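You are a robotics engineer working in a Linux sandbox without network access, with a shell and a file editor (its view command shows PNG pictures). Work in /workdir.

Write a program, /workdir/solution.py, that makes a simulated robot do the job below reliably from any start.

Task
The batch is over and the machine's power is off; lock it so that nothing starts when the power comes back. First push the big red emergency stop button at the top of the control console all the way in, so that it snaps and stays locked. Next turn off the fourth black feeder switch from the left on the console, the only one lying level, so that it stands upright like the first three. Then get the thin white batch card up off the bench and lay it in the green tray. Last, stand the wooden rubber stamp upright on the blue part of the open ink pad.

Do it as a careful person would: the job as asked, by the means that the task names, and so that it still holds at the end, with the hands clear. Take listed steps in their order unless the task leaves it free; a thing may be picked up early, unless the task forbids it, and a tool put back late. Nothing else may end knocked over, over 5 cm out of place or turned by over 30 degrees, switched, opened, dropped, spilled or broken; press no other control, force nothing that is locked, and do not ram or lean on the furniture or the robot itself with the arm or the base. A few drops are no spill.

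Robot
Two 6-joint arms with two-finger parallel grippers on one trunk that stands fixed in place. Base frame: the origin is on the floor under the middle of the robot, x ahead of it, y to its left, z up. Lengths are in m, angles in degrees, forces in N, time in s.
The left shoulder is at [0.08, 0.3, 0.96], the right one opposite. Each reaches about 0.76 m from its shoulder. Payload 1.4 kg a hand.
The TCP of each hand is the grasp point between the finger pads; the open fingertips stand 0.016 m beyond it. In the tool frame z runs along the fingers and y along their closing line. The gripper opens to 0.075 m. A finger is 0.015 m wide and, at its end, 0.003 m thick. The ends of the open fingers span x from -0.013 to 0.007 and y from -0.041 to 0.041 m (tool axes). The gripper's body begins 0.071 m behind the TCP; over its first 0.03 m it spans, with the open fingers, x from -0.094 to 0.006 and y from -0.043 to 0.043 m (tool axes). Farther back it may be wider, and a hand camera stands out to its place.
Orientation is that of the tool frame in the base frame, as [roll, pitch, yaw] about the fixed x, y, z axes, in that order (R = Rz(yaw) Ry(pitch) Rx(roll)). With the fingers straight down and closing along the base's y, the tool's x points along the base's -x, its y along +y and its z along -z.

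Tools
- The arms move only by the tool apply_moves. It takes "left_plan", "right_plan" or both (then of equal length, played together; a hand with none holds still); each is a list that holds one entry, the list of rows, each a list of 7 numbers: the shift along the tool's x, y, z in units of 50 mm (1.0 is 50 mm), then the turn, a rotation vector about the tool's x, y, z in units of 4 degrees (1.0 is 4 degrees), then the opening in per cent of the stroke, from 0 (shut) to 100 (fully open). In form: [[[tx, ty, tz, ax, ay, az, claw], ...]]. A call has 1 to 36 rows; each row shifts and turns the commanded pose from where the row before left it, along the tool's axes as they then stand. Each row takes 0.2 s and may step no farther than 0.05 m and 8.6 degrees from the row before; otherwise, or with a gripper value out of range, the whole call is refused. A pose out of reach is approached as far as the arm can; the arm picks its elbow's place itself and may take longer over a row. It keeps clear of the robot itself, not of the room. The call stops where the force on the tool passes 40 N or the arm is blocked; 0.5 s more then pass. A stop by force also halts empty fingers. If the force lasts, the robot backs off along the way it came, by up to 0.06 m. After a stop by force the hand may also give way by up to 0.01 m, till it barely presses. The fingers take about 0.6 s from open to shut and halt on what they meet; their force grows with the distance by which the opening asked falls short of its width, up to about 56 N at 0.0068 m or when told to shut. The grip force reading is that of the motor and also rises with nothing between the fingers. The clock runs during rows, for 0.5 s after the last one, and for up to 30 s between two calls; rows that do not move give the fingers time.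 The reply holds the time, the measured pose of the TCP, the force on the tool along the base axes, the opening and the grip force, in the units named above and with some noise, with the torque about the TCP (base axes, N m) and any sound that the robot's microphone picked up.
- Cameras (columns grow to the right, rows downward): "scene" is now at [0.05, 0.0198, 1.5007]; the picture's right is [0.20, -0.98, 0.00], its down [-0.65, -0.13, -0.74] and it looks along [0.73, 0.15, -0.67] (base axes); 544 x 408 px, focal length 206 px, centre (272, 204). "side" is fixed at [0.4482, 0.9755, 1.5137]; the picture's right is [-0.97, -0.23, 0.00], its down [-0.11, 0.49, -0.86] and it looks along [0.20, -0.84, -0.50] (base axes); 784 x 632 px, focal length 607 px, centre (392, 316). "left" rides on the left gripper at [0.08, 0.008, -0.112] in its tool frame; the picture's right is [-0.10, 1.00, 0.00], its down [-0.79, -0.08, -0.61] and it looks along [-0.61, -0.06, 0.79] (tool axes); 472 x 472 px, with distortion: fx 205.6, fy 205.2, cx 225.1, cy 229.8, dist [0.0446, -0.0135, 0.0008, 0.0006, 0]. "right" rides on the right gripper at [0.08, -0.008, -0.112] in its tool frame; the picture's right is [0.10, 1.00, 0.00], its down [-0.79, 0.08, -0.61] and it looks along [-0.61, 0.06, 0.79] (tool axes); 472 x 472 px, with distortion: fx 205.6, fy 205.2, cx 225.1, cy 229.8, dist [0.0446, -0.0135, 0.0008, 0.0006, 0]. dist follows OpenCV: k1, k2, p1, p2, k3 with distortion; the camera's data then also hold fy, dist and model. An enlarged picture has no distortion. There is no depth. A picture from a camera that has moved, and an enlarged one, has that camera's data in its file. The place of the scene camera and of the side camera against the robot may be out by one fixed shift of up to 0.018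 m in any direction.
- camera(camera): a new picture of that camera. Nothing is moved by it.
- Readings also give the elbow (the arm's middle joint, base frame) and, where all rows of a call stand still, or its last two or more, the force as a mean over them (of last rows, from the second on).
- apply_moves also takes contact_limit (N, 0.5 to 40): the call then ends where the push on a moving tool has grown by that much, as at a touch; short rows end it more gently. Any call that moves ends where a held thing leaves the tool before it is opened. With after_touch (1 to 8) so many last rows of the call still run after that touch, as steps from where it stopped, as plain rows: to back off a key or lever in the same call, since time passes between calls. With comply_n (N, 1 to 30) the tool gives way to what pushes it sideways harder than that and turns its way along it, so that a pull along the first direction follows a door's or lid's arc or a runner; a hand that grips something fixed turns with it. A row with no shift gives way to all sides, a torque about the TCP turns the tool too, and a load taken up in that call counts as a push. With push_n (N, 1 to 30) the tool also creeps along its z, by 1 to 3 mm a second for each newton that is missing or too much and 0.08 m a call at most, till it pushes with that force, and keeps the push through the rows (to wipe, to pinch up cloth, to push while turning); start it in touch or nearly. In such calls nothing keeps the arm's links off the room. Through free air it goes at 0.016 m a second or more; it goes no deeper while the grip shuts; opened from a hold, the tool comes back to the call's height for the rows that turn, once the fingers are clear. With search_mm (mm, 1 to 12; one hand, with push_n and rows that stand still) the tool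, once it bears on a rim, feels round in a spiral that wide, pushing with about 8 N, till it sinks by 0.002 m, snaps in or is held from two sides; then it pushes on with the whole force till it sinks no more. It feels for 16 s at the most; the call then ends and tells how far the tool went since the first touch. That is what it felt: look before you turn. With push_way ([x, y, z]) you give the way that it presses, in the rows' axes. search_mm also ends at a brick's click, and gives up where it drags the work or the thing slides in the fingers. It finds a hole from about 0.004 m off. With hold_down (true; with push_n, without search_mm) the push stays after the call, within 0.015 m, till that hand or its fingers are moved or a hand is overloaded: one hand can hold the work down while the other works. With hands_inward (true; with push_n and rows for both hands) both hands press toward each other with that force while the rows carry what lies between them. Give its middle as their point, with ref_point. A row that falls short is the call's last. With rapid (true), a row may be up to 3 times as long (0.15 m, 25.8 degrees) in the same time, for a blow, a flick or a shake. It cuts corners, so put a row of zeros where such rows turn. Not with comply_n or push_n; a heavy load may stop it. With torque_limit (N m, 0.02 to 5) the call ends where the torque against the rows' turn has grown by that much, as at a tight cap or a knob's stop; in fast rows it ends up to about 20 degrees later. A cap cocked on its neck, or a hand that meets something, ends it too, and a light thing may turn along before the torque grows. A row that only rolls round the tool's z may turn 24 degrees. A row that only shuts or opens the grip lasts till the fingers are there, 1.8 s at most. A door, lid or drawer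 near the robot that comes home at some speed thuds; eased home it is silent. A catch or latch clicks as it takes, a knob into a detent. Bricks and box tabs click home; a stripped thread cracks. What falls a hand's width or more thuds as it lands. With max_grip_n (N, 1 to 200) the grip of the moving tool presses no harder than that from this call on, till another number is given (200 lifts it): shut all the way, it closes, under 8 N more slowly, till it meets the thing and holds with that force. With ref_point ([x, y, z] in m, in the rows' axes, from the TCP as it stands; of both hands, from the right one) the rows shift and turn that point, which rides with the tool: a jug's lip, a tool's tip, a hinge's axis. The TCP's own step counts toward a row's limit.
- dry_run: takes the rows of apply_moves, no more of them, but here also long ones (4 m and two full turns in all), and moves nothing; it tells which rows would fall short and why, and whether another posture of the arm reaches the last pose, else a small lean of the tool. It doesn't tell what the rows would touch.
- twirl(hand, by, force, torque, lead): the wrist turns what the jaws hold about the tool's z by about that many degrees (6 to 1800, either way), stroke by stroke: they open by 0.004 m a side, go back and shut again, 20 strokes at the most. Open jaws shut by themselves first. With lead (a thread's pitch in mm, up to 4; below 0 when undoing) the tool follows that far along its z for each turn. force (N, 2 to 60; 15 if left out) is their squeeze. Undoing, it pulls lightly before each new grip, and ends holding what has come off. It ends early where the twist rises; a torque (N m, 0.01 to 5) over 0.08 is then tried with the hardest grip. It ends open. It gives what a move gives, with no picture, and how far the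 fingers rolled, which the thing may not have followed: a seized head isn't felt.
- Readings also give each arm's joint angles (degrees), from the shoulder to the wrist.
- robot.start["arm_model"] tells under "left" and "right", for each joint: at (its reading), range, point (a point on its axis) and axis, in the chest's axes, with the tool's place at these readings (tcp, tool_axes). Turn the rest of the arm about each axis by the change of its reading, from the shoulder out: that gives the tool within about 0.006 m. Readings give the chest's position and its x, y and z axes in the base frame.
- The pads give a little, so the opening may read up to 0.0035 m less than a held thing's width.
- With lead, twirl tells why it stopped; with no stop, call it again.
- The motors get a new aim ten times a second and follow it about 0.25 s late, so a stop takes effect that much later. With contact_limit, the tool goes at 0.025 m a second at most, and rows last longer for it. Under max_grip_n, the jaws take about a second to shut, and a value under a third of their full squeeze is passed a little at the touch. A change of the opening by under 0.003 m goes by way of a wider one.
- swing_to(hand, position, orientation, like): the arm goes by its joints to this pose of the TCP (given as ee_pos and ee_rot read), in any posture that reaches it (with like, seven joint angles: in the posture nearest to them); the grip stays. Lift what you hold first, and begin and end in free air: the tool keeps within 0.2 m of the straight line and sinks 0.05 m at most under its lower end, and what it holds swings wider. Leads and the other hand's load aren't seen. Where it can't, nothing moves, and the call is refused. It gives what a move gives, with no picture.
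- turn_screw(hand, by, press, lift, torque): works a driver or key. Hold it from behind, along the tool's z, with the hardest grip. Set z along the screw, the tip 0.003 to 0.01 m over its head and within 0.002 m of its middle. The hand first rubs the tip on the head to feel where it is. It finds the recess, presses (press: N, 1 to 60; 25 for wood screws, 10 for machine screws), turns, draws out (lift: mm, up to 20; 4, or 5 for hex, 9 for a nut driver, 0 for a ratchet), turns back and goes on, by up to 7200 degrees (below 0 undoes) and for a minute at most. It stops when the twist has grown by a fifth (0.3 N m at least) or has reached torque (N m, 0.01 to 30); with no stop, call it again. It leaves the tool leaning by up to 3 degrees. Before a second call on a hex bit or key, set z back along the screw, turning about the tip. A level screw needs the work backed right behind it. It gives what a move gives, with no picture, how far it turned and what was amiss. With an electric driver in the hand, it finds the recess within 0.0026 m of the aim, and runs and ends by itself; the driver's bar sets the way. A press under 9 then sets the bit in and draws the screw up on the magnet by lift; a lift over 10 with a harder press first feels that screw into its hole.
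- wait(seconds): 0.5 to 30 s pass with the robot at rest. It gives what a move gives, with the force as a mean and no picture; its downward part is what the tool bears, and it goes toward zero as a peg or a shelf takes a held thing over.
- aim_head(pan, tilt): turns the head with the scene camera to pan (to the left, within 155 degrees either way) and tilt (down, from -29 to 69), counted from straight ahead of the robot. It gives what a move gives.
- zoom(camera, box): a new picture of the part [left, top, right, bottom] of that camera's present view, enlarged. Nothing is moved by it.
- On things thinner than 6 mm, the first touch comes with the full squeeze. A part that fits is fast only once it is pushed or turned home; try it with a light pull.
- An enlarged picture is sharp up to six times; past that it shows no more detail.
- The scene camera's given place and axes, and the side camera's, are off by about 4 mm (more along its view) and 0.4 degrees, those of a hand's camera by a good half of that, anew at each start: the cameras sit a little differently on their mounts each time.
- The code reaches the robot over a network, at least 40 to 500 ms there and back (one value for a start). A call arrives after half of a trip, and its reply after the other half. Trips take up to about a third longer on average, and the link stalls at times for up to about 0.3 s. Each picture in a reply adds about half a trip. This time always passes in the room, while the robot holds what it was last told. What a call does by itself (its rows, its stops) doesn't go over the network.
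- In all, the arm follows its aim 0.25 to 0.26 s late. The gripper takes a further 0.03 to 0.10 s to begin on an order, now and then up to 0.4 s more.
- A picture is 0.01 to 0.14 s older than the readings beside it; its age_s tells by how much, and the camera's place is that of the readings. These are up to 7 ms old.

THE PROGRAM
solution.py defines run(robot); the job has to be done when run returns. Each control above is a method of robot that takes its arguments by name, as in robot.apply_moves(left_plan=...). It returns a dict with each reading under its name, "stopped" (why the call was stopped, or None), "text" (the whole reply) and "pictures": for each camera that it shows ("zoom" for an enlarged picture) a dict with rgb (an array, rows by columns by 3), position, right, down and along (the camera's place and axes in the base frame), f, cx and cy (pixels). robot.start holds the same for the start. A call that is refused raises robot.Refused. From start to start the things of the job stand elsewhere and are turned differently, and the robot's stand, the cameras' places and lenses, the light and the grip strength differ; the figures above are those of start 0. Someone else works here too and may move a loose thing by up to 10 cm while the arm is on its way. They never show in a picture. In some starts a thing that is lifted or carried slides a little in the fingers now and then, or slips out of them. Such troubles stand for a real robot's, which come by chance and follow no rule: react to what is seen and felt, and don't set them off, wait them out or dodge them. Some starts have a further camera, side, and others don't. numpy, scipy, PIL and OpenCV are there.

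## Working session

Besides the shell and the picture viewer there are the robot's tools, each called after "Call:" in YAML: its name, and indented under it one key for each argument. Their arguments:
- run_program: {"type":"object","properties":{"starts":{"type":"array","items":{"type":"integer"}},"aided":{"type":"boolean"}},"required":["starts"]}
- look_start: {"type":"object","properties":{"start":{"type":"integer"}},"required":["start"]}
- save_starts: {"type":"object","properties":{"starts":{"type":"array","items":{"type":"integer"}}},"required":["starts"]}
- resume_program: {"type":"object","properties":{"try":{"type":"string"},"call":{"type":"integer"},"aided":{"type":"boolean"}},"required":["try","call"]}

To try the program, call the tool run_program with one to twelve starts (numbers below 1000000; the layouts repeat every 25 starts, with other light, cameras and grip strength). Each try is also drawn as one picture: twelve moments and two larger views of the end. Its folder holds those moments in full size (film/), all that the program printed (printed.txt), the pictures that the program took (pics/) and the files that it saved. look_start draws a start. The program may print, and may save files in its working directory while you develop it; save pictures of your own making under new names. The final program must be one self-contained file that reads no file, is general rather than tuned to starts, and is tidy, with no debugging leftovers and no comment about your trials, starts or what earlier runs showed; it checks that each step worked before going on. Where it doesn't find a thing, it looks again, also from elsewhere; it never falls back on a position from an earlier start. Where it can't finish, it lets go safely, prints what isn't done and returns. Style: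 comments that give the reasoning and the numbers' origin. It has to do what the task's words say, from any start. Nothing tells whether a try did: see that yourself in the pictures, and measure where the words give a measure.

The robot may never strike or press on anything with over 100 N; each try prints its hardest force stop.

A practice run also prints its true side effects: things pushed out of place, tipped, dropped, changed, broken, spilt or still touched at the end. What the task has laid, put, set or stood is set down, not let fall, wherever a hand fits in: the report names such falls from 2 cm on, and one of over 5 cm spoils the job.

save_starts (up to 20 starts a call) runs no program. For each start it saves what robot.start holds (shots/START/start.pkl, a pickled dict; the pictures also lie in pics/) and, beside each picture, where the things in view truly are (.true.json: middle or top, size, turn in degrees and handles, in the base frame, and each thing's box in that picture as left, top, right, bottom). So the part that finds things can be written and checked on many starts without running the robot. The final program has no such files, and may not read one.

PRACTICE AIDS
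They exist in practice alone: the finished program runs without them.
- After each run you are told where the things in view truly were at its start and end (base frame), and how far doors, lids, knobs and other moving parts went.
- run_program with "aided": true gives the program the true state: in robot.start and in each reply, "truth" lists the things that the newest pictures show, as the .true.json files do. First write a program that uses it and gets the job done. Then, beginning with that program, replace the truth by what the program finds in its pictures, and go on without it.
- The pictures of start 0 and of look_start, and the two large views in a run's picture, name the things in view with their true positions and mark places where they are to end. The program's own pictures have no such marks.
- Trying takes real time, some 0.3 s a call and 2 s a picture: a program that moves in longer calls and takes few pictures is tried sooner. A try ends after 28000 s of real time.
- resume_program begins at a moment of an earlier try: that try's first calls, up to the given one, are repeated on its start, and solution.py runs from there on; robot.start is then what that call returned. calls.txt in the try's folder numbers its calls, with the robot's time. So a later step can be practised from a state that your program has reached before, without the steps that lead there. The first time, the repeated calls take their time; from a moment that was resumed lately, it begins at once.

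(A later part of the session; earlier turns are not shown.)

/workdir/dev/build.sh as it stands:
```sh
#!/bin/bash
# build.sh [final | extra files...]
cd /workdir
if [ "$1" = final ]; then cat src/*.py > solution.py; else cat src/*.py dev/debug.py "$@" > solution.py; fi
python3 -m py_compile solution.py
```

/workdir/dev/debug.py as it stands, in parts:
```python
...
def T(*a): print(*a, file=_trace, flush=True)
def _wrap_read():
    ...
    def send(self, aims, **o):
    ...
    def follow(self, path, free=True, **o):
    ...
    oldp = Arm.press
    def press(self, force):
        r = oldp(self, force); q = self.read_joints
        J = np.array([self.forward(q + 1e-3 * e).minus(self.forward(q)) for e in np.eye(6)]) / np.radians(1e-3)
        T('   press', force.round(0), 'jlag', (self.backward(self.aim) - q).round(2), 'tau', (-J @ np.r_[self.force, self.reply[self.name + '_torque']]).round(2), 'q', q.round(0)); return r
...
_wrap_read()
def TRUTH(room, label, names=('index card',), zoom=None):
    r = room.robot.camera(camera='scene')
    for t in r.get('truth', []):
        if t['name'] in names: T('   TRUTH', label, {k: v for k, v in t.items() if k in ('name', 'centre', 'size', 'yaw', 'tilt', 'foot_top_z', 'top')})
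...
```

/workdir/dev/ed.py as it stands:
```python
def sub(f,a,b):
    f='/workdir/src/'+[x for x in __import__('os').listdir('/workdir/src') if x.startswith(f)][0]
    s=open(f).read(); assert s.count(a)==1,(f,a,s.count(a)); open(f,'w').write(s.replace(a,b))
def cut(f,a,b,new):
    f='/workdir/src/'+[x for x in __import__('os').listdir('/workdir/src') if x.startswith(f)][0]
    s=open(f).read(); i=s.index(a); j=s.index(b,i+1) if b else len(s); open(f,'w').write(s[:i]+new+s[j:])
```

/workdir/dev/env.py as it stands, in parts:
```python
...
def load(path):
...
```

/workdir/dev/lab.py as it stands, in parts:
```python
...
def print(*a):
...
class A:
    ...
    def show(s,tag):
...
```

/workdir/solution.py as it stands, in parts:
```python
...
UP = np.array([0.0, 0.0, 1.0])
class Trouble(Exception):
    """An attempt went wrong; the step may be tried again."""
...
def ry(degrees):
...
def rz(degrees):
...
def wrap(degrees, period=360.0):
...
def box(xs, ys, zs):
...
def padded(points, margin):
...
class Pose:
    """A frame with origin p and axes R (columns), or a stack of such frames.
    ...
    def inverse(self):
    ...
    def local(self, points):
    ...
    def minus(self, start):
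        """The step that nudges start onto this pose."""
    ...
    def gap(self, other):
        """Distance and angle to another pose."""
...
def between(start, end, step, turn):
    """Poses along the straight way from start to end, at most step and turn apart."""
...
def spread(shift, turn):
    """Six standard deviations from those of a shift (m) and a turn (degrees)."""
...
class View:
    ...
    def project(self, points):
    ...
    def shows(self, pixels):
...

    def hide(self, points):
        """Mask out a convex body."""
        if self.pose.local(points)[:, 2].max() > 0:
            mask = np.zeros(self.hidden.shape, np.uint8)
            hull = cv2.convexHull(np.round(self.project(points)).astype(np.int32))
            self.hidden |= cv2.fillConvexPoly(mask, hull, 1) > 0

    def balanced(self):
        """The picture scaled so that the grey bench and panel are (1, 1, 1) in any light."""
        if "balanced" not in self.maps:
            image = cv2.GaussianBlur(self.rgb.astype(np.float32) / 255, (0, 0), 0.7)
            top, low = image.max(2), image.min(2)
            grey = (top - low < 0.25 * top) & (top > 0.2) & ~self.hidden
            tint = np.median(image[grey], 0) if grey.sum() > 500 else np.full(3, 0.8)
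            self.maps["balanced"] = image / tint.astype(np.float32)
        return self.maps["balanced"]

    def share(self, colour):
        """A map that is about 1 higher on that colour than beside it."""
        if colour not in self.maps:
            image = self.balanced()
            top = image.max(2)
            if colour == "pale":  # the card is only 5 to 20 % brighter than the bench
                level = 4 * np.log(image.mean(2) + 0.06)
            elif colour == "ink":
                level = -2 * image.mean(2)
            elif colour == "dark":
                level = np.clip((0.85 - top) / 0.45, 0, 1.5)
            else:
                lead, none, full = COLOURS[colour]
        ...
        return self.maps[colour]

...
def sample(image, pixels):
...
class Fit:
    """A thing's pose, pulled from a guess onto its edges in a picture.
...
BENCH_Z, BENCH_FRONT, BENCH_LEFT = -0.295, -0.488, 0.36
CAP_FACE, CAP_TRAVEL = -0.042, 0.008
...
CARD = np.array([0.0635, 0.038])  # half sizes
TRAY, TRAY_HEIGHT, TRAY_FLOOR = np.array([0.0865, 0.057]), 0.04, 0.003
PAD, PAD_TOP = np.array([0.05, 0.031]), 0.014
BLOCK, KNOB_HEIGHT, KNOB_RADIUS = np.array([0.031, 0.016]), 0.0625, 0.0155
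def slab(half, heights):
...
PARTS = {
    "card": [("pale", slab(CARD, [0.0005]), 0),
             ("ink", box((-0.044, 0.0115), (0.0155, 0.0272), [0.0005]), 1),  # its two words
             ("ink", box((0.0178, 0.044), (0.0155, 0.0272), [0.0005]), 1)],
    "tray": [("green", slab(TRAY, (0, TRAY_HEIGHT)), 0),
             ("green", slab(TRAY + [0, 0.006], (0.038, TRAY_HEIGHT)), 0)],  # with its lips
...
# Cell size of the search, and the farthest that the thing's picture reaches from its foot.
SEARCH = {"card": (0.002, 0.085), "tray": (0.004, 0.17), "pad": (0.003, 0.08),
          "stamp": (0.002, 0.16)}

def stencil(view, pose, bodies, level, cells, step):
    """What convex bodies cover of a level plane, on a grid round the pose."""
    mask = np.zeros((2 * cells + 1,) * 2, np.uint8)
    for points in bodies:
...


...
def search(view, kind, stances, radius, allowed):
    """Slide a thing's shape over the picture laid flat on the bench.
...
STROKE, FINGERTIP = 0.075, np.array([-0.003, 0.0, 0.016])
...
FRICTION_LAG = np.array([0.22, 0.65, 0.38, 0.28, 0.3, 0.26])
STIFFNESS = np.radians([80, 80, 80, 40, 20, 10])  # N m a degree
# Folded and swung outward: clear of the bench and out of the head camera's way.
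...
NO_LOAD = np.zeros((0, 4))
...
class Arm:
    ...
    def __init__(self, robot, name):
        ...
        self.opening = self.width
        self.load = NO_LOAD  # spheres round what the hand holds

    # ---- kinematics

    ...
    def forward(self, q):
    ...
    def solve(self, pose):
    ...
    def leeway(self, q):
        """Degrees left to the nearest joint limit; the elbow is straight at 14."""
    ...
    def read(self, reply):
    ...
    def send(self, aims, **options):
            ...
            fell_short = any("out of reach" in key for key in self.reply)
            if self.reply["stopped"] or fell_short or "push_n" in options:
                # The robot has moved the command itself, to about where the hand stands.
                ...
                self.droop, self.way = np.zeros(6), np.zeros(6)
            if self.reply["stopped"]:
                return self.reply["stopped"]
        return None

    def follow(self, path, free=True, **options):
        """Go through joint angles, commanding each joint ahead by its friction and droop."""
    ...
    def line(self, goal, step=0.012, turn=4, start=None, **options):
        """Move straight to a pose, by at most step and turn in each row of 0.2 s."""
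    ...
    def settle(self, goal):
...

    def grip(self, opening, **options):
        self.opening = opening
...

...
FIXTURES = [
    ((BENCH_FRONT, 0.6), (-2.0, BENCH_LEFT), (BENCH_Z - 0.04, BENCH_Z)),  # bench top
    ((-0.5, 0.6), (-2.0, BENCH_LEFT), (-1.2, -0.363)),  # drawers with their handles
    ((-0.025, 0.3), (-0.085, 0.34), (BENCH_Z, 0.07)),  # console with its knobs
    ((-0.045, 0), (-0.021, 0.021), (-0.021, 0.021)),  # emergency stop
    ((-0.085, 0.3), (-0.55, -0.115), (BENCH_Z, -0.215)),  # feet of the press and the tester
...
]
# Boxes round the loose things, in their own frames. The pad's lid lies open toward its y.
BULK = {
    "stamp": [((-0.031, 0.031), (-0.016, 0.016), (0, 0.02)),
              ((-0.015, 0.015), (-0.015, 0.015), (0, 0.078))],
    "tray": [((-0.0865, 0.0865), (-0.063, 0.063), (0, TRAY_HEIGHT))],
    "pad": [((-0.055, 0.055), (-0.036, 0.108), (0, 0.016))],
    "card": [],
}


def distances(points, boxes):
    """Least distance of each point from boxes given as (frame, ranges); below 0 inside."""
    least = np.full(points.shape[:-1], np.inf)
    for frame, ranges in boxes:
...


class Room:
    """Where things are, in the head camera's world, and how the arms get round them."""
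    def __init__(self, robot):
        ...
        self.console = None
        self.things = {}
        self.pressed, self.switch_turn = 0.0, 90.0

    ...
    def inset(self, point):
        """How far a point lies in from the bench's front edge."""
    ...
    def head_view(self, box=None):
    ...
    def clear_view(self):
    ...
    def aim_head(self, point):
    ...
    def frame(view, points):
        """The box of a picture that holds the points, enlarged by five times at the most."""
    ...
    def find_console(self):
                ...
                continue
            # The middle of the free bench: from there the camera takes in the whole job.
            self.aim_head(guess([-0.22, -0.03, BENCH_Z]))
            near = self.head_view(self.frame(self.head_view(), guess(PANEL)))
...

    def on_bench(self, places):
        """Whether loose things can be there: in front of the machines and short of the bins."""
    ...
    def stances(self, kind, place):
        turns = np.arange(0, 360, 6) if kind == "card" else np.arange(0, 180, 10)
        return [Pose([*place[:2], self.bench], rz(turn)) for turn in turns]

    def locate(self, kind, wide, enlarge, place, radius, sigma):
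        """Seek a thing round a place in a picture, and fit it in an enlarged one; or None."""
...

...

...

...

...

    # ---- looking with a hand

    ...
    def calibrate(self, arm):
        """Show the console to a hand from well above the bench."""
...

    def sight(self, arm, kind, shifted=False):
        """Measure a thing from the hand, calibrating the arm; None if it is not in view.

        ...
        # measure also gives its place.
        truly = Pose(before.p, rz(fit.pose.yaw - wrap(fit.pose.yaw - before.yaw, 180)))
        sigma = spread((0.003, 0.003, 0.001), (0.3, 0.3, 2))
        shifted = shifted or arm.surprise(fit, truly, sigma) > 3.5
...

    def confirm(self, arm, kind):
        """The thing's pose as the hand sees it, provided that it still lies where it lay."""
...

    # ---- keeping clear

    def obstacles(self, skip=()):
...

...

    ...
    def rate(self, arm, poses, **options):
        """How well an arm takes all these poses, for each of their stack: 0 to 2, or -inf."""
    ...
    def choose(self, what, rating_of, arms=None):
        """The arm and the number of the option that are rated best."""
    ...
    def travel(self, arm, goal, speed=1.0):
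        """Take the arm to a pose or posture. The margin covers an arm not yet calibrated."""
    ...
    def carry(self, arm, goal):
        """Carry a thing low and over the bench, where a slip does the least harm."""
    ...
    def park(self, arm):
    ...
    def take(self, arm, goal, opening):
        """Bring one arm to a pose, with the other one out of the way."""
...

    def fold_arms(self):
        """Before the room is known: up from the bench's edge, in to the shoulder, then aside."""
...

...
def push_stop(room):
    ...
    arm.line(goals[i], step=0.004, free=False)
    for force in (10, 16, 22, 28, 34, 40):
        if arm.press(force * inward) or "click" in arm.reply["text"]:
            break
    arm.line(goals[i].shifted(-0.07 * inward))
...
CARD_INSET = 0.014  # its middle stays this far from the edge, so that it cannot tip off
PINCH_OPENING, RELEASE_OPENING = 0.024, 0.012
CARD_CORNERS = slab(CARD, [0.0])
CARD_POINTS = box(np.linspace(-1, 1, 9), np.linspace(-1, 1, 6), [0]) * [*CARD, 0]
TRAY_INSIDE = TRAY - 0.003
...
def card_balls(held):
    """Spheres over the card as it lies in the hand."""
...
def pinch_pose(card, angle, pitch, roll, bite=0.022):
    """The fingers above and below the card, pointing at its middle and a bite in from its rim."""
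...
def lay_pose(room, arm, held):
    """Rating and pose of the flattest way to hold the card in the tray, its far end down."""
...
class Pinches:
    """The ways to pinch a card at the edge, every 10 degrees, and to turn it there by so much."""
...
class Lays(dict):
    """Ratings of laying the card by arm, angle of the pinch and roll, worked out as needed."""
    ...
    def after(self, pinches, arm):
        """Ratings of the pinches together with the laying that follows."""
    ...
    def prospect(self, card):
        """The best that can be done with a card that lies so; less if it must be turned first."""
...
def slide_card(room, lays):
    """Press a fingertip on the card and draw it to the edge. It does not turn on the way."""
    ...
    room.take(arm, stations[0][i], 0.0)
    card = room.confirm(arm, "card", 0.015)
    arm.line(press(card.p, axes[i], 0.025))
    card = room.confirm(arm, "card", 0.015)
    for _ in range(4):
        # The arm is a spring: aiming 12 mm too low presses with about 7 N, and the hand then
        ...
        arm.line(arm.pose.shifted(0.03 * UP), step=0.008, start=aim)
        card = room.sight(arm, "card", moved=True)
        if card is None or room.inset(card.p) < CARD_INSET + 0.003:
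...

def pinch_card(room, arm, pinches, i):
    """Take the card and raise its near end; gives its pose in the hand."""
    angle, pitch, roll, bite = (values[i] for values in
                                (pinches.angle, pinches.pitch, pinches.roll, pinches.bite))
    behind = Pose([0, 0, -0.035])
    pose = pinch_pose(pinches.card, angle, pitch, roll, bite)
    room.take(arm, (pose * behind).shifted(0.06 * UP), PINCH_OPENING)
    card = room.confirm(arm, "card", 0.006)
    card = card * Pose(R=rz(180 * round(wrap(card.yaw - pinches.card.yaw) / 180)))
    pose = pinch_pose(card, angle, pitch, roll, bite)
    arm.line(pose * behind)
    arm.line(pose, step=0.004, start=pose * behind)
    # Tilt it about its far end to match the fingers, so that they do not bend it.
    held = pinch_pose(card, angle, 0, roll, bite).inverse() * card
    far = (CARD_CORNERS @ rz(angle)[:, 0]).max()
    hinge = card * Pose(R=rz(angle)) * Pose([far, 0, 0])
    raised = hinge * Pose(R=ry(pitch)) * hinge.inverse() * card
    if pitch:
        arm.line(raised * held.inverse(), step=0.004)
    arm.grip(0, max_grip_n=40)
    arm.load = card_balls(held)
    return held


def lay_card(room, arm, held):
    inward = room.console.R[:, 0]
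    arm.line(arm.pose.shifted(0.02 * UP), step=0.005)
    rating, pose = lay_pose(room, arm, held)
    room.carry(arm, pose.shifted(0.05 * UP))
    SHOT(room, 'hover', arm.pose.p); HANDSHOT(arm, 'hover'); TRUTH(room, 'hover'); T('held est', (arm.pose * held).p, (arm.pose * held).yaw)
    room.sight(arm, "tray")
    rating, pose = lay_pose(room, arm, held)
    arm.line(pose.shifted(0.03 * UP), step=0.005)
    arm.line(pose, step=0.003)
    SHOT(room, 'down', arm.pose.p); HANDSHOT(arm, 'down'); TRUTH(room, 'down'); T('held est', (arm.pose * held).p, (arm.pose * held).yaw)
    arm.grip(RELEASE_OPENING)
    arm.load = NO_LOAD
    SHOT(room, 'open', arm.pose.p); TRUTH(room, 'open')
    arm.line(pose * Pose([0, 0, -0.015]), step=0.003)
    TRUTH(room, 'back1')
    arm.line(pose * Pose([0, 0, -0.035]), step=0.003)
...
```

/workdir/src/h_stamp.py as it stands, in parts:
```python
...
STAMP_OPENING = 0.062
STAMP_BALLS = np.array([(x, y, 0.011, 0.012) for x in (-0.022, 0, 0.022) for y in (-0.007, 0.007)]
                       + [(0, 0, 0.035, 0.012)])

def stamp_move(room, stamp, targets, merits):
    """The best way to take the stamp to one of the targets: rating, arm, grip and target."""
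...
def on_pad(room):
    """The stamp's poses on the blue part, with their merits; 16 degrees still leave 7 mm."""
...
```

```bash
cd /workdir; cat > /tmp/e4.py <<'EOF'
exec(open('dev/ed.py').read())
cut('d_', '    def press(self', '    def grip(', '''    def press(self, force, ahead):
        """Lean with the fingertips on a thing, ready to follow if it gives way by so much.

        The joints are springs, so the command winds each up by the torque that it must bear.
        """
        here = self.forward(self.joints)(FINGERTIP)
        levers = [self.forward(self.joints + step)(FINGERTIP) - here for step in 1e-3 * np.eye(6)]
        given = self.solve(self.pose.shifted(ahead))
        wound = (given if self.leeway(given) > 0 else self.joints) + self.droop
        wound += np.array(levers) @ force / np.radians(1e-3) / STIFFNESS
        return self.send(between(self.aim, self.forward(wound - self.errors[:6]), 0.008, 2))

''')
sub('d_', '[80, 80, 80, 40, 20, 10]', '[80, 80, 80, 20, 15, 10]')
sub('f_', '''    for force in (10, 16, 22, 28, 34, 40):
        if arm.press(force * inward) or "click" in arm.reply["text"]:
''', '''    # It snaps in at about 20 N; going up in stages, the push ends soon after the click.
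    for force in (6, 10, 14, 18, 23, 28, 34):
        ahead = min(force / 18, 1) * CAP_TRAVEL * inward
        if arm.press(force * inward, ahead) or "click" in arm.reply["text"]:
''')
sub('d_', '''        self.load = NO_LOAD  # spheres round what the hand holds
''', '''        self.load = NO_LOAD  # spheres round what the hand holds
        self.way_back = None  # poses and opening with which that can be put back
''')
sub('d_', '''            if self.reply["stopped"]:
                return self.reply["stopped"]
''', '''            if self.reply["stopped"]:
                if "left the" in self.reply["stopped"]:
                    self.load = NO_LOAD
                return self.reply["stopped"]
''')
sub('d_', '''self.reply["stopped"] or fell_short or "push_n" in options:''', '''self.reply["stopped"] or fell_short:''')

# ---- room
sub('e_', '''        self.things = {}
''', '''        self.things, self.missing = {}, []
''')
sub('e_', '''        return [Pose([*place[:2], self.bench], rz(turn)) for turn in turns]
''', '''        return [Pose(place, rz(turn)) for turn in turns]
''')
cut('e_', '    def locate(', '    # ---- looking with a hand', '''    def unmasked(self, kind, view):
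        """The view, with the stamp masked out where it stands in front of another thing."""
        if kind != "stamp" and "stamp" in self.things:
            for _, points, _ in PARTS["stamp"]:
                view.hide(self.things["stamp"](points))
        return view

    def locate(self, kind, wide, enlarge, place, radius, sigma):
        """Seek a thing round a place in a picture, and fit it in an enlarged one; or None."""
        barred, body = [], np.vstack([points for _, points, _ in PARTS[kind]])

        def allowed(places):
            far = [np.linalg.norm(places - p, axis=-1) > 0.04 for p in barred]
            return np.all([self.on_bench(places)] + far, axis=0)

        for _ in range(3):
            score, rough = search(wide, kind, self.stances(kind, place), radius, allowed)
            if score < 0.18:
                break
            barred.append(rough.p)
            margin = 0.02 + 0.04 * np.linalg.norm(rough.p - wide.pose.p)
            near = self.unmasked(kind, enlarge(self.frame(wide, padded(rough(body), margin))))
            score, guess = search(near, kind, self.stances(kind, rough.p), 0.04, self.on_bench)
            if score > 0.25:
                fit = Fit(near, PARTS[kind], guess, guess, sigma)
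                if fit.agree > 0.5 and fit.count > 20:
                    return fit
        return None

    def note(self, kind, seen, view):
        """Remember a thing's place, standing level on the bench or, the stamp, on the pad."""
        pose = Pose([*seen.p[:2], self.bench], rz(seen.yaw))
        if kind == "stamp" and "pad" in self.things:
            ray = seen.p - view.pose.p
            raised = seen.p + ray * (self.bench + PAD_TOP - seen.p[2]) / ray[2]
            if (np.abs(self.things["pad"].local(raised)[:2]) < PAD + 0.005).all():
                pose = Pose(raised, pose.R)
        if kind == "pad":
            # The blue part looks the same both ways round; the dark lid tells which it is.
            lid = box((-0.03, 0, 0.03), (0.05, 0.07, 0.09), [0.005])
            sides = [view.project(pose(lid * [1, side, 1])) for side in (1, -1)]
            dark = [np.where(view.shows(pixels), sample(view.share("dark"), pixels[None])[0], 0.3)
                    for pixels in sides]
            if dark[1].mean() > dark[0].mean():
                pose = pose * Pose(R=rz(180))
        self.things[kind] = pose
        return pose

    def spot(self, kind, view):
        """Find a thing anywhere on the bench in a picture of the head camera; or None."""
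        fit = self.locate(kind, view, self.head_view, self.console(WORK_AREA), 0.55,
                          spread((0.03, 0.03, 0.001), (0.2, 0.2, 30)))
        return fit and self.note(kind, fit.pose, fit.view)

    def survey(self):
        """Find the loose things anew: any of them may have been moved."""
        view = self.clear_view()
        self.missing = [kind for kind in PARTS if not self.spot(kind, view)]
        return view

    def require(self, *kinds):
        """Look again for what the survey has missed: with the head turned, then from the hands."""
        for kind in set(kinds) & set(self.missing):
            for aside in (0.3, -0.3, 0):
                self.aim_head(self.console(WORK_AREA + [0, aside, 0]))
                if kind in self.missing and self.spot(kind, self.head_view()):
                    self.missing.remove(kind)
            if kind in self.missing and not any(self.scan(arm, kind) for arm in self.arms):
                raise Trouble(f"the {kind} was not found")

''')
sub('e_', '''self.aim_head(guess([-0.22, -0.03, BENCH_Z]))''', '''self.aim_head(guess(WORK_AREA + [0.04, 0.11, 0]))''')
sub('e_', '''            # The middle of the free bench: from there the camera takes in the whole job.
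''', '''            # Aimed between the console and the free bench, the camera takes in the whole job.
''')
sub('e_', '''# Boxes round the loose things''', '''WORK_AREA = np.array([-0.26, -0.14, BENCH_Z])  # the middle of the free bench
# Boxes round the loose things''')
sub('e_', '''    def sight(self, arm, kind''', '''    def scan(self, arm, kind):
        """Seek a thing from a few places above the bench; says whether it was found."""
        self.park(self.arms[arm is self.arms[0]])
        for azimuth in (0, 30, 60, -30):
            ahead = rz(arm.side * azimuth)
            pose = Pose([*(arm.base + 0.38 * ahead[:, 0])[:2], self.bench + 0.2], ahead @ ry(125))
            if np.isfinite(self.rate(arm, [pose])).all():
                self.travel(arm, pose)
                fit = self.locate(kind, arm.view(), arm.view, np.append(pose.p[:2], self.bench),
                                  0.35, spread((0.03, 0.03, 0.003), (1, 1, 30)))
                if fit:
                    self.note(kind, fit.pose, fit.view)
                    return True
        return False

    def sight(self, arm, kind''')
sub('e_', '''    def fold_arms(self):''', '''    def set_down(self, arm, poses, opening):
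        """Lower the load to the first of the poses, let go, and leave by the others."""
        above = poses[0].shifted(0.015 * UP)
        if arm.pose.gap(above)[0] > 0.05:
            self.carry(arm, above)
        for pose, step in ((above, 0.006), (poses[0], 0.003)):
            stopped = arm.line(pose, step=step, free=pose is above)
            if stopped:
                raise Trouble(f"the {arm.name} arm was stopped in setting down: {stopped}")
        arm.grip(opening)
        arm.load = NO_LOAD
        for start, end in zip(poses, poses[1:]):
            arm.line(end, step=0.004, start=start)

    def let_go(self, arm):
        """Put a load back where it came from or, failing that, down where the hand is."""
        if len(arm.load):
            try:
                self.set_down(arm, *arm.way_back)
            except Trouble:
                if len(arm.load):
                    height = (arm.pose(arm.load[:, :3])[:, 2] - arm.load[:, 3]).min() - self.bench
                    arm.send(between(arm.aim, arm.aim.shifted(-height * UP), 0.004, 4),
                             contact_limit=15)
                    arm.grip(arm.way_back[1])
                    arm.load = NO_LOAD

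    def fold_arms(self):''')

# ---- card
cut('g_', 'def pinch_card(', None, '''def pinch_card(room, arm, pinches, i):
    """Take the card and raise its near end; gives its pose in the hand."""
    angle, pitch, roll, bite = (values[i] for values in
                                (pinches.angle, pinches.pitch, pinches.roll, pinches.bite))
    behind = Pose([0, 0, -0.035])
    pose = pinch_pose(pinches.card, angle, pitch, roll, bite)
    room.take(arm, (pose * behind).shifted(0.06 * UP), PINCH_OPENING)
    card = room.confirm(arm, "card")
    card = card * Pose(R=rz(180 * round(wrap(card.yaw - pinches.card.yaw) / 180)))
    pose = pinch_pose(card, angle, pitch, roll, bite)
    arm.line(pose * behind)
    arm.settle(pose * behind)
    arm.line(pose, step=0.004, start=pose * behind)
    # Tilt it about its far end to match the fingers, so that they do not bend it.
    held = pinch_pose(card, angle, 0, roll, bite).inverse() * card
    far = (CARD_CORNERS @ rz(angle)[:, 0]).max()
    hinge = card * Pose(R=rz(angle)) * Pose([far, 0, 0])
    raised = hinge * Pose(R=ry(pitch)) * hinge.inverse() * card * held.inverse()
    if pitch:
        arm.line(raised, step=0.004, start=pose)
    arm.grip(0, max_grip_n=40)
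    arm.load = card_balls(held)
    arm.way_back = [raised, pose, pose * behind, (pose * behind).shifted(0.04 * UP)], PINCH_OPENING
    return held


def best_turn(room, lays):
    """The turn at the edge after which the card is best laid: rating, arm, pinches, number."""
    card, loose = room.things["card"], room.obstacles()[len(FIXTURES):]
    best = (-np.inf, None, None, None)
    for turn in (20, -20, 35, -35, 50, -50, 65, -65):
        sweep = card * Pose(R=rz(np.linspace(0, turn, 8)))
        if distances(sweep(CARD_POINTS) + 0.008 * UP, loose).min() > 0.004:
            pinches, outcome = Pinches(room, card, turn), lays.prospect(sweep[-1])
            for arm, ratings in pinches.rating.items():
                rating = min(ratings.max(), 2) - 2 + outcome - abs(turn) / 200
                if rating > best[0]:
                    best = (rating, arm, pinches, ratings.argmax())
    return best


def turn_card(room, arm, pinches, i):
    """Turn the card about its middle and leave it at the edge, to be taken another way."""
    pinch_card(room, arm, pinches, i)
    middle = room.things["card"].p
    poses, opening = arm.way_back
    spin = Pose(middle, rz(np.linspace(0, pinches.turn, 20))) * Pose(-middle)
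    arm.follow(arm.solve((spin * poses[0]).shifted(0.01 * UP)))
    room.set_down(arm, [spin[-1] * pose for pose in poses], opening)


def lay_card(room, arm, pinches, i):
    held = pinch_card(room, arm, pinches, i)
    arm.line(arm.pose.shifted(0.02 * UP), step=0.005)
    for _ in range(3):
        rating, pose = lay_pose(room, arm, held)
        if rating == -np.inf:
            raise Trouble("the card cannot be laid in the tray as it is held")
        if arm.pose.gap(pose.shifted(0.05 * UP))[0] > 0.02:
            room.carry(arm, pose.shifted(0.05 * UP))
        tray = room.things["tray"]
        if room.find_again(arm, "tray"):
            break
    else:
        raise Trouble("the tray does not stay in its place")
    pose = room.things["tray"] * tray.inverse() * pose
    slid_out = pose * Pose([0, 0, -0.035])
    room.set_down(arm, [pose, slid_out, slid_out.shifted(0.04 * UP)], RELEASE_OPENING)


def card_in_tray(room, wide):
    """The part of the tray's opening that shows paper, and the fit of a card lying flat there."""
    tray = room.things["tray"]
    opening = tray(slab(TRAY_INSIDE - 0.002, [TRAY_HEIGHT]))
    view = room.head_view(room.frame(wide, padded(opening, 0.04)))
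    view.balanced()
    view.hidden |= ~view.covered(opening)
    stances = [tray * Pose(TRAY_FLOOR * UP, rz(turn)) for turn in range(0, 180, 6)]
    _, guess = search(view, "laid card", stances, 0.05, room.on_bench)
    fit = Fit(view, LAID_CARD, guess, guess, spread((0.02, 0.02, 0.001), (0.3, 0.3, 20)))
    return (view.share("paper")[~view.hidden] > 0.6).mean(), fit


def card_is_laid(room):
    wide = room.survey()
    room.require("tray")
    paper, fit = card_in_tray(room, room.clear_view())
    corners = room.things["tray"].local(fit.pose(CARD_CORNERS))
    return paper > 0.15 and fit.agree > 0.7 and (np.abs(corners[:, :2]) < TRAY_INSIDE + 0.004).all()


def move_card(room):
    """Do what brings the card nearer to the tray from where it now lies."""
    room.require("card")
    card, lays = room.things["card"], Lays(room)
    pinches = Pinches(room, card)
    direct = {arm: lays.after(pinches, arm) for arm in room.arms}
    arm = max(room.arms, key=lambda arm: direct[arm].max())
    rating = direct[arm].max()
    if rating < 2.5 and room.inset(card.p) > CARD_INSET + 0.006:
        return slide_card(room, lays)
    turned, *turning = best_turn(room, lays) if rating < 1.5 else [-np.inf]
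    if turned > rating + 0.5:
        return turn_card(room, *turning)
    if rating == -np.inf:
        return slide_card(room, lays)
    return lay_card(room, arm, pinches, direct[arm].argmax())


''')
sub('g_', '''    wide = room.survey()
''', '''    room.survey()
''')
sub('e_', '''        self.missing = [kind for kind in PARTS if not self.spot(kind, view)]
        return view
''', '''        self.missing = [kind for kind in BULK if not self.spot(kind, view)]
''')
cut('e_', 'BULK = {', '\n\ndef distances', '''BULK = {
    "card": [],
    "tray": [((-0.0865, 0.0865), (-0.063, 0.063), (0, TRAY_HEIGHT))],
    "pad": [((-0.055, 0.055), (-0.036, 0.108), (0, 0.016))],
    "stamp": [((-0.031, 0.031), (-0.016, 0.016), (0, 0.02)),
              ((-0.015, 0.015), (-0.015, 0.015), (0, 0.078))],
}
''')
sub('g_', '''    card = room.confirm(arm, "card", 0.015)
    arm.line(press(card.p, axes[i], 0.025))
    card = room.confirm(arm, "card", 0.015)
''', '''    card = room.confirm(arm, "card")
    arm.line(press(card.p, axes[i], 0.025))
    card = room.confirm(arm, "card")
''')
sub('g_', '''card = room.sight(arm, "card", moved=True)''', '''card, _ = room.sight(arm, "card", shifted=True)''')
sub('g_', 'LAID_CARD', 'PARTS["laid card"]')
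sub('c_', '''    "tray": [("green"''', '''    "laid card": [("paper", slab(CARD, [0.0005]), 0)],
    "tray": [("green"''')
cut('c_', 'SEARCH = {', '\n\ndef stencil', '''SEARCH = {"card": (0.002, 0.085), "laid card": (0.002, 0.085), "tray": (0.004, 0.17),
          "pad": (0.003, 0.08), "stamp": (0.002, 0.16)}
''')
cut('b_', '    def hide(self', '    def balanced', '''    def covered(self, points):
        """The pixels that a convex body covers."""
        mask = np.zeros(self.hidden.shape, np.uint8)
        if self.pose.local(points)[:, 2].max() > 0:
            hull = cv2.convexHull(np.round(self.project(points)).astype(np.int32))
            cv2.fillConvexPoly(mask, hull, 1)
        return mask > 0

    def hide(self, points):
        self.hidden |= self.covered(points)

''')
sub('b_', '''            elif colour == "ink":''', '''            elif colour == "paper":  # inside the tray, whatever is not green
                level = 1 - np.minimum(self.share("green"), 1)
            elif colour == "ink":''')
sub('e_', '''    # ---- keeping clear
''', '''    def find_again(self, arm, kind):
        """With a load in the hand, check where it is to go; says whether that is unmoved."""
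        pose, shifted = self.sight(arm, kind)
        if pose is None and self.spot(kind, self.head_view()) is None:
            raise Trouble(f"the {kind} is out of sight")
        return not shifted

    # ---- keeping clear
''')
sub('e_', '''        truly = Pose(before.p, rz(fit.pose.yaw - wrap(fit.pose.yaw - before.yaw, 180)))
''', '''        if abs(wrap(fit.pose.yaw - before.yaw)) > 90:
            fit.pose = fit.pose * Pose(R=rz(180))
        truly = before
''')

open('src/h_stamp.py','a').write('''def stamp_in_hand(arm, held):
    """Measure how the stamp lies in the fingers, where it may have slid or swung; or None."""
    view, knob = arm.view(hide_load=False), Pose(KNOB_HEIGHT * UP)
    fits = []
    for swing in (0, 12, -12, 25, -25):
        about = Pose((held * knob).p)
        guess = arm.pose * about * Pose(R=ry(swing)) * about.inverse() * held * knob
        parts = [(colour, points - knob.p, layer) for colour, points, layer in PARTS["stamp"]]
        fits.append(Fit(view, parts, guess, guess, spread(0.005, 8), (14, 10, 7, 4, 3, 3)))
        if fits[-1].agree > 0.8:
            break
    fit = max(fits, key=lambda fit: fit.agree)
    return arm.pose.inverse() * fit.pose * knob.inverse() if fit.agree > 0.6 else None


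def pick_stamp(room, arm, grip):
    """Take the stamp by its knob and lift it a little; gives its pose in the hand."""
    planned = room.things["stamp"]
    room.take(arm, grip.shifted(0.06 * UP), STAMP_OPENING)
    stamp = room.confirm(arm, "stamp")
    grip = grip.shifted(stamp.p - planned.p)
    arm.line(grip, step=0.006)
    arm.settle(grip)
    grip = arm.pose
    arm.grip(0, max_grip_n=50)
    if not 0.02 < arm.width < 0.036:
        arm.grip(STAMP_OPENING)
        raise Trouble("the fingers did not close on the stamp's knob")
    held = grip.inverse() * stamp
    arm.load = np.column_stack([held(STAMP_BALLS[:, :3]), STAMP_BALLS[:, 3]])
    arm.way_back = [grip, grip.shifted(0.05 * UP)], STAMP_OPENING
    del room.things["stamp"]
    arm.line(grip.shifted(0.02 * UP), step=0.005)
    return held


def stand_on_pad(room, arm, held):
    for _ in range(3):
        targets, merits = on_pad(room)
        places = targets * held.inverse()
        _, i = room.choose("the pad with the stamp", lambda arm: merits + room.rate(
            arm, [places, places.shifted(0.05 * UP)], width=STAMP_OPENING, load=NO_LOAD), [arm])
        room.carry(arm, places[i].shifted(0.03 * UP))
        if room.find_again(arm, "pad"):
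            break
    else:
        raise Trouble("the pad does not stay in its place")
    held = stamp_in_hand(arm, held) or held
    target = on_pad(room)[0][i]
    # Aimed 3 mm too low, it is sure to stand before the fingers open.
    place = (target * held.inverse()).shifted(-0.003 * UP)
    room.set_down(arm, [place, place.shifted(0.05 * UP)], STAMP_OPENING)
    room.things["stamp"] = target


def stamp_is_on_pad(room):
    room.survey()
    room.require("pad", "stamp")
    foot = room.things["pad"].local(room.things["stamp"](slab(BLOCK, [0])))
    return (np.abs(foot[:, :2]) < PAD).all() and foot[0, 2] > PAD_TOP / 2


def move_stamp(room):
    rating, arm, grip, target = stamp_move(room, room.things["stamp"], *on_pad(room))
    if rating == -np.inf:
        raise Trouble("no way to take the stamp to the pad")
    stand_on_pad(room, arm, pick_stamp(room, arm, grip))


''')
sub('h_', '''                       + [(0, 0, 0.035, 0.012)])''', '''                       + [(0, 0, 0.035, 0.012), (0, 0, KNOB_HEIGHT, KNOB_RADIUS)])''')
open('src/z_run.py','w').write('''# ---------------------------------------------------------------------------- the job

# Name, test, action and the most actions; the card takes up to three even without mishap.
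STEPS = [("push the emergency stop in", stop_is_in, push_stop, 4),
         ("turn the feeder switch off", switch_is_off, turn_switch, 4),
         ("lay the card in the tray", card_is_laid, move_card, 14),
         ("stand the stamp on the ink pad", stamp_is_on_pad, move_stamp, 8)]


def work_at(room, is_done, act, most):
    """Act until the pictures show the step done; says whether they do."""
    for tries in range(most + 1):
        try:
            if is_done(room):
                return True
            if tries < most:
                act(room)
        except (Trouble, room.robot.Refused) as trouble:
            print("Looking again:", trouble)
            for arm in room.arms:
                room.let_go(arm)
    return False


def run(robot):
    room, undone = Room(robot), [name for name, *_ in STEPS]
    try:
        room.fold_arms()
        room.find_console()
        room.survey()
        for arm in room.arms:
            room.calibrate(arm)
        for name, *step in STEPS:
            if not work_at(room, *step):
                break
            undone.remove(name)
    except (Trouble, robot.Refused) as trouble:
        print("Cannot go on:", trouble)
    print("Not done: " + "; ".join(undone) if undone else "All four steps are done.")
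''')
s=open('dev/debug.py').read()
s=s.replace("def press(self, force):\n        r = oldp(self, force); q","def press(self, force, ahead):\n        return oldp(self, force, ahead); q")
s=s.replace("def TRUTH(","""def _wrap_more():
    g = globals()
    def w(name, show):
        old = g[name]
        def f(*a, **k):
            r = old(*a, **k); T('   ==', name, show(r, *a)); return r
        g[name] = f
    w('card_in_tray', lambda r, room, *a: (round(float(r[0]), 2), round(float(r[1].agree), 2), np.abs(room.things['tray'].local(r[1].pose(CARD_CORNERS))).max(0)))
    w('stamp_in_hand', lambda r, arm, held: r and ((r.minus(held)[:3] * 1000).round(1), np.degrees(r.minus(held)[3:]).round(1)))
    w('best_turn', lambda r, *a: (r[0], r[2] and r[2].turn))
    w('stamp_move', lambda r, *a: (round(r[0], 2), r[1] and r[1].name, r[2] and r[2].R[:, 2]))
    oldpc = pinch_card
    def pc(room, arm, P, i):
        T('   == pinch', arm.name, 'angle', P.angle[i], 'pitch', P.pitch[i], 'roll', P.roll[i], 'bite', P.bite[i].round(3), 'turn', P.turn, 'inset %.3f' % room.inset(P.card.p), 'rating %.2f' % P.rating[arm][i]); return oldpc(room, arm, P, i)
    g['pinch_card'] = pc
    olds = Room.set_down
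    def sd(self, arm, poses, opening):
        T('   == set_down', poses[0].p, 'tool z', poses[0].R[:, 2]); return olds(self, arm, poses, opening)
    Room.set_down = sd
_wrap_more()
def TRUTH(""")
open('dev/debug.py','w').write(s)
EOF
python3 /tmp/e4.py; dev/build.sh /dev/null; python3 -m pyflakes solution.py 2>&1 | head
```

```text
python3.13: No module named pyflakes
```

Call:
run_program:
  starts: [2,4,0]

```text
start 2: the program ran to its end; ended at 282 s after 148 calls; force stops 0; side effects: none; picture: runs/018_start2/film.png
truly, at the start (base frame, m): emergency stop middle [0.788, -0.23, 1.175], slid to 0.0 (shut 0.0, open 0.008); end cap feeder switch middle [0.807, -0.133, 1.015], turned to 90.0 degrees (shut 0.0, open 90.0); index card middle [0.471, -0.237, 0.88], turned -180.0 degrees; passed tray middle [0.454, -0.412, 0.9], turned -22.0 degrees; rubber stamp middle [0.461, -0.164, 0.919], turned -122.0 degrees; ink pad top [0.415, 0.065, 0.894], turned -158.0 degrees; ink pad middle [0.429, 0.031, 0.888], turned -158.0 degrees; tools drawer middle [0.581, -0.23, 0.766], slid to 0.0 (shut 0.0, open 0.4); keys drawer middle [0.581, -0.23, 0.651], slid to 0.0 (shut 0.0, open 0.4)
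truly, at the end (base frame, m): emergency stop middle [0.796, -0.23, 1.175], slid to 0.008 (shut 0.0, open 0.008); end cap feeder switch middle [0.807, -0.133, 1.015], turned to 0.0 degrees (shut 0.0, open 90.0); index card middle [0.464, -0.422, 0.883], turned 167.0 degrees; passed tray middle [0.455, -0.412, 0.9], turned -22.0 degrees; rubber stamp middle [0.414, 0.062, 0.933], turned -160.0 degrees; ink pad top [0.415, 0.065, 0.894], turned -158.0 degrees
truly, parts that move: emergency stop slides from 0 (shut) to 8 (open) mm: 0 at the start, 0 to 8 on the way, 8 at the end; end cap feeder switch turns from 0 (shut) to 90 (open) degrees: 90 at the start, -0 to 90 on the way, 0 at the end; tools drawer slides from 0 (shut) to 400 (open) mm: 0 at the start, 0 to 0 on the way, 0 at the end; keys drawer slides from 0 (shut) to 400 (open) mm: 0 at the start, 0 to 0 on the way, 0 at the end; reset button slides from 0 (shut) to 4 (open) mm: -0 at the start, -0 to -0 on the way, -0 at the end; spare housing feeder switch turns from 0 (shut) to 90 (open) degrees: 0 at the start, 0 to 0 on the way, 0 at the end; start button slides from 0 (shut) to 4 (open) mm: -0 at the start, -0 to -0 on the way, -0 at the end; main housing feeder switch turns from 0 (shut) to 90 (open) degrees: 0 at the start, 0 to 0 on the way, 0 at the end
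All four steps are done.

start 4: the program ran to its end; ended at 786 s after 463 calls; force stops 0; side effects: none; picture: runs/018_start4/film.png
truly, at the start (base frame, m): emergency stop middle [0.738, 0.32, 1.175], slid to 0.0 (shut 0.0, open 0.008); end cap feeder switch middle [0.757, 0.417, 1.015], turned to 90.0 degrees (shut 0.0, open 90.0); index card middle [0.385, 0.259, 0.88], turned 179.0 degrees; passed tray middle [0.463, 0.008, 0.9], turned 165.0 degrees; rubber stamp middle [0.646, 0.319, 0.919], turned -138.0 degrees; ink pad top [0.357, 0.6, 0.894], turned -128.0 degrees; ink pad middle [0.385, 0.578, 0.888], turned -128.0 degrees; kitchen scale tare button middle [0.564, -0.415, 0.899], slid to -0.0 (shut 0.0, open 0.002); tools drawer middle [0.531, 0.32, 0.766], slid to 0.0 (shut 0.0, open 0.4); kitchen scale middle [0.65, -0.36, 0.889], turned -90.0 degrees; left cupboard door middle [0.319, -0.573, 0.466], turned to 0.0 degrees (shut 0.0, open 110.0)
truly, at the end (base frame, m): emergency stop middle [0.746, 0.32, 1.175], slid to 0.008 (shut 0.0, open 0.008); end cap feeder switch middle [0.757, 0.417, 1.015], turned to 0.0 degrees (shut 0.0, open 90.0); index card middle [0.294, 0.179, 0.88], turned -179.0 degrees; passed tray middle [0.463, 0.008, 0.9], turned 165.0 degrees; rubber stamp middle [0.646, 0.319, 0.919], turned -138.0 degrees; ink pad top [0.357, 0.6, 0.894], turned -128.0 degrees; ink pad middle [0.385, 0.578, 0.888], turned -128.0 degrees
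truly, parts that move: emergency stop slides from 0 (shut) to 8 (open) mm: 0 at the start, 0 to 8 on the way, 8 at the end; end cap feeder switch turns from 0 (shut) to 90 (open) degrees: 90 at the start, -0 to 90 on the way, 0 at the end; kitchen scale tare button slides from 0 (shut) to 2 (open) mm: -0 at the start, -0 to -0 on the way, -0 at the end; tools drawer slides from 0 (shut) to 400 (open) mm: 0 at the start, 0 to 0 on the way, 0 at the end; left cupboard door turns from 0 (shut) to 110 (open) degrees: 0 at the start, 0 to 0 on the way, 0 at the end; index button slides from 0 (shut) to 4 (open) mm: -0 at the start, -0 to -0 on the way, -0 at the end; slides button slides from 0 (shut) to 4 (open) mm: -0 at the start, -0 to -0 on the way, -0 at the end; feed rate knob turns from -120 (shut) to 120 (open) degrees: 0 at the start, 0 to 0 on the way, 0 at the end
Looking again: the left hand does not find the card where it was
Not done: lay the card in the tray; stand the stamp on the ink pad

start 0: the program ran to its end; ended at 1231 s after 753 calls; force stops 1, the hardest at 40 N; side effects: none; picture: runs/018_start0/film.png
truly, at the start (base frame, m): emergency stop middle [0.788, 0.32, 1.175], slid to 0.0 (shut 0.0, open 0.008); end cap feeder switch middle [0.807, 0.417, 1.015], turned to 90.0 degrees (shut 0.0, open 90.0); index card middle [0.438, 0.402, 0.88], turned -113.0 degrees; passed tray middle [0.617, 0.009, 0.9], turned 137.0 degrees; rubber stamp middle [0.504, 0.218, 0.919], turned 67.0 degrees; ink pad top [0.628, 0.415, 0.894], turned 9.0 degrees; tools drawer middle [0.581, 0.32, 0.766], slid to 0.0 (shut 0.0, open 0.4); ink pad middle [0.622, 0.451, 0.888], turned 9.0 degrees; keys drawer middle [0.581, 0.32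, 0.651], slid to 0.0 (shut 0.0, open 0.4); kitchen scale middle [0.7, -0.36, 0.889], turned -90.0 degrees
truly, at the end (base frame, m): emergency stop middle [0.796, 0.32, 1.175], slid to 0.008 (shut 0.0, open 0.008); end cap feeder switch middle [0.807, 0.417, 1.015], turned to 0.0 degrees (shut 0.0, open 90.0); index card middle [0.642, -0.015, 0.904], turned 142.0 degrees; passed tray middle [0.617, 0.009, 0.9], turned 137.0 degrees; rubber stamp middle [0.504, 0.218, 0.919], turned 67.0 degrees; ink pad top [0.628, 0.415, 0.894], turned 9.0 degrees
truly, parts that move: emergency stop slides from 0 (shut) to 8 (open) mm: 0 at the start, 0 to 8 on the way, 8 at the end; end cap feeder switch turns from 0 (shut) to 90 (open) degrees: 90 at the start, -0 to 90 on the way, 0 at the end; tools drawer slides from 0 (shut) to 400 (open) mm: 0 at the start, 0 to 0 on the way, 0 at the end; keys drawer slides from 0 (shut) to 400 (open) mm: 0 at the start, 0 to 0 on the way, 0 at the end; index button slides from 0 (shut) to 4 (open) mm: -0 at the start, -0 to -0 on the way, -0 at the end; slides button slides from 0 (shut) to 4 (open) mm: -0 at the start, -0 to -0 on the way, -0 at the end; feed rate knob turns from -120 (shut) to 120 (open) degrees: 0 at the start, 0 to 0 on the way, 0 at the end; valve body feeder switch turns from 0 (shut) to 90 (open) degrees: 0 at the start, 0 to 0 on the way, 0 at the end
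Looking again: the card was not found
Looking again: no clear way to the card
Looking again: the card was not found
Looking again: the card was not found
Looking again: the card was not found
Looking again: the card was not found
Looking again: the card was not found
Looking again: the card was not found
Looking again: the card was not found
Looking again: the card was not found
Looking again: the card was not found
Looking again: the card was not found
Not done: lay the card in the tray; stand the stamp on the ink pad
```

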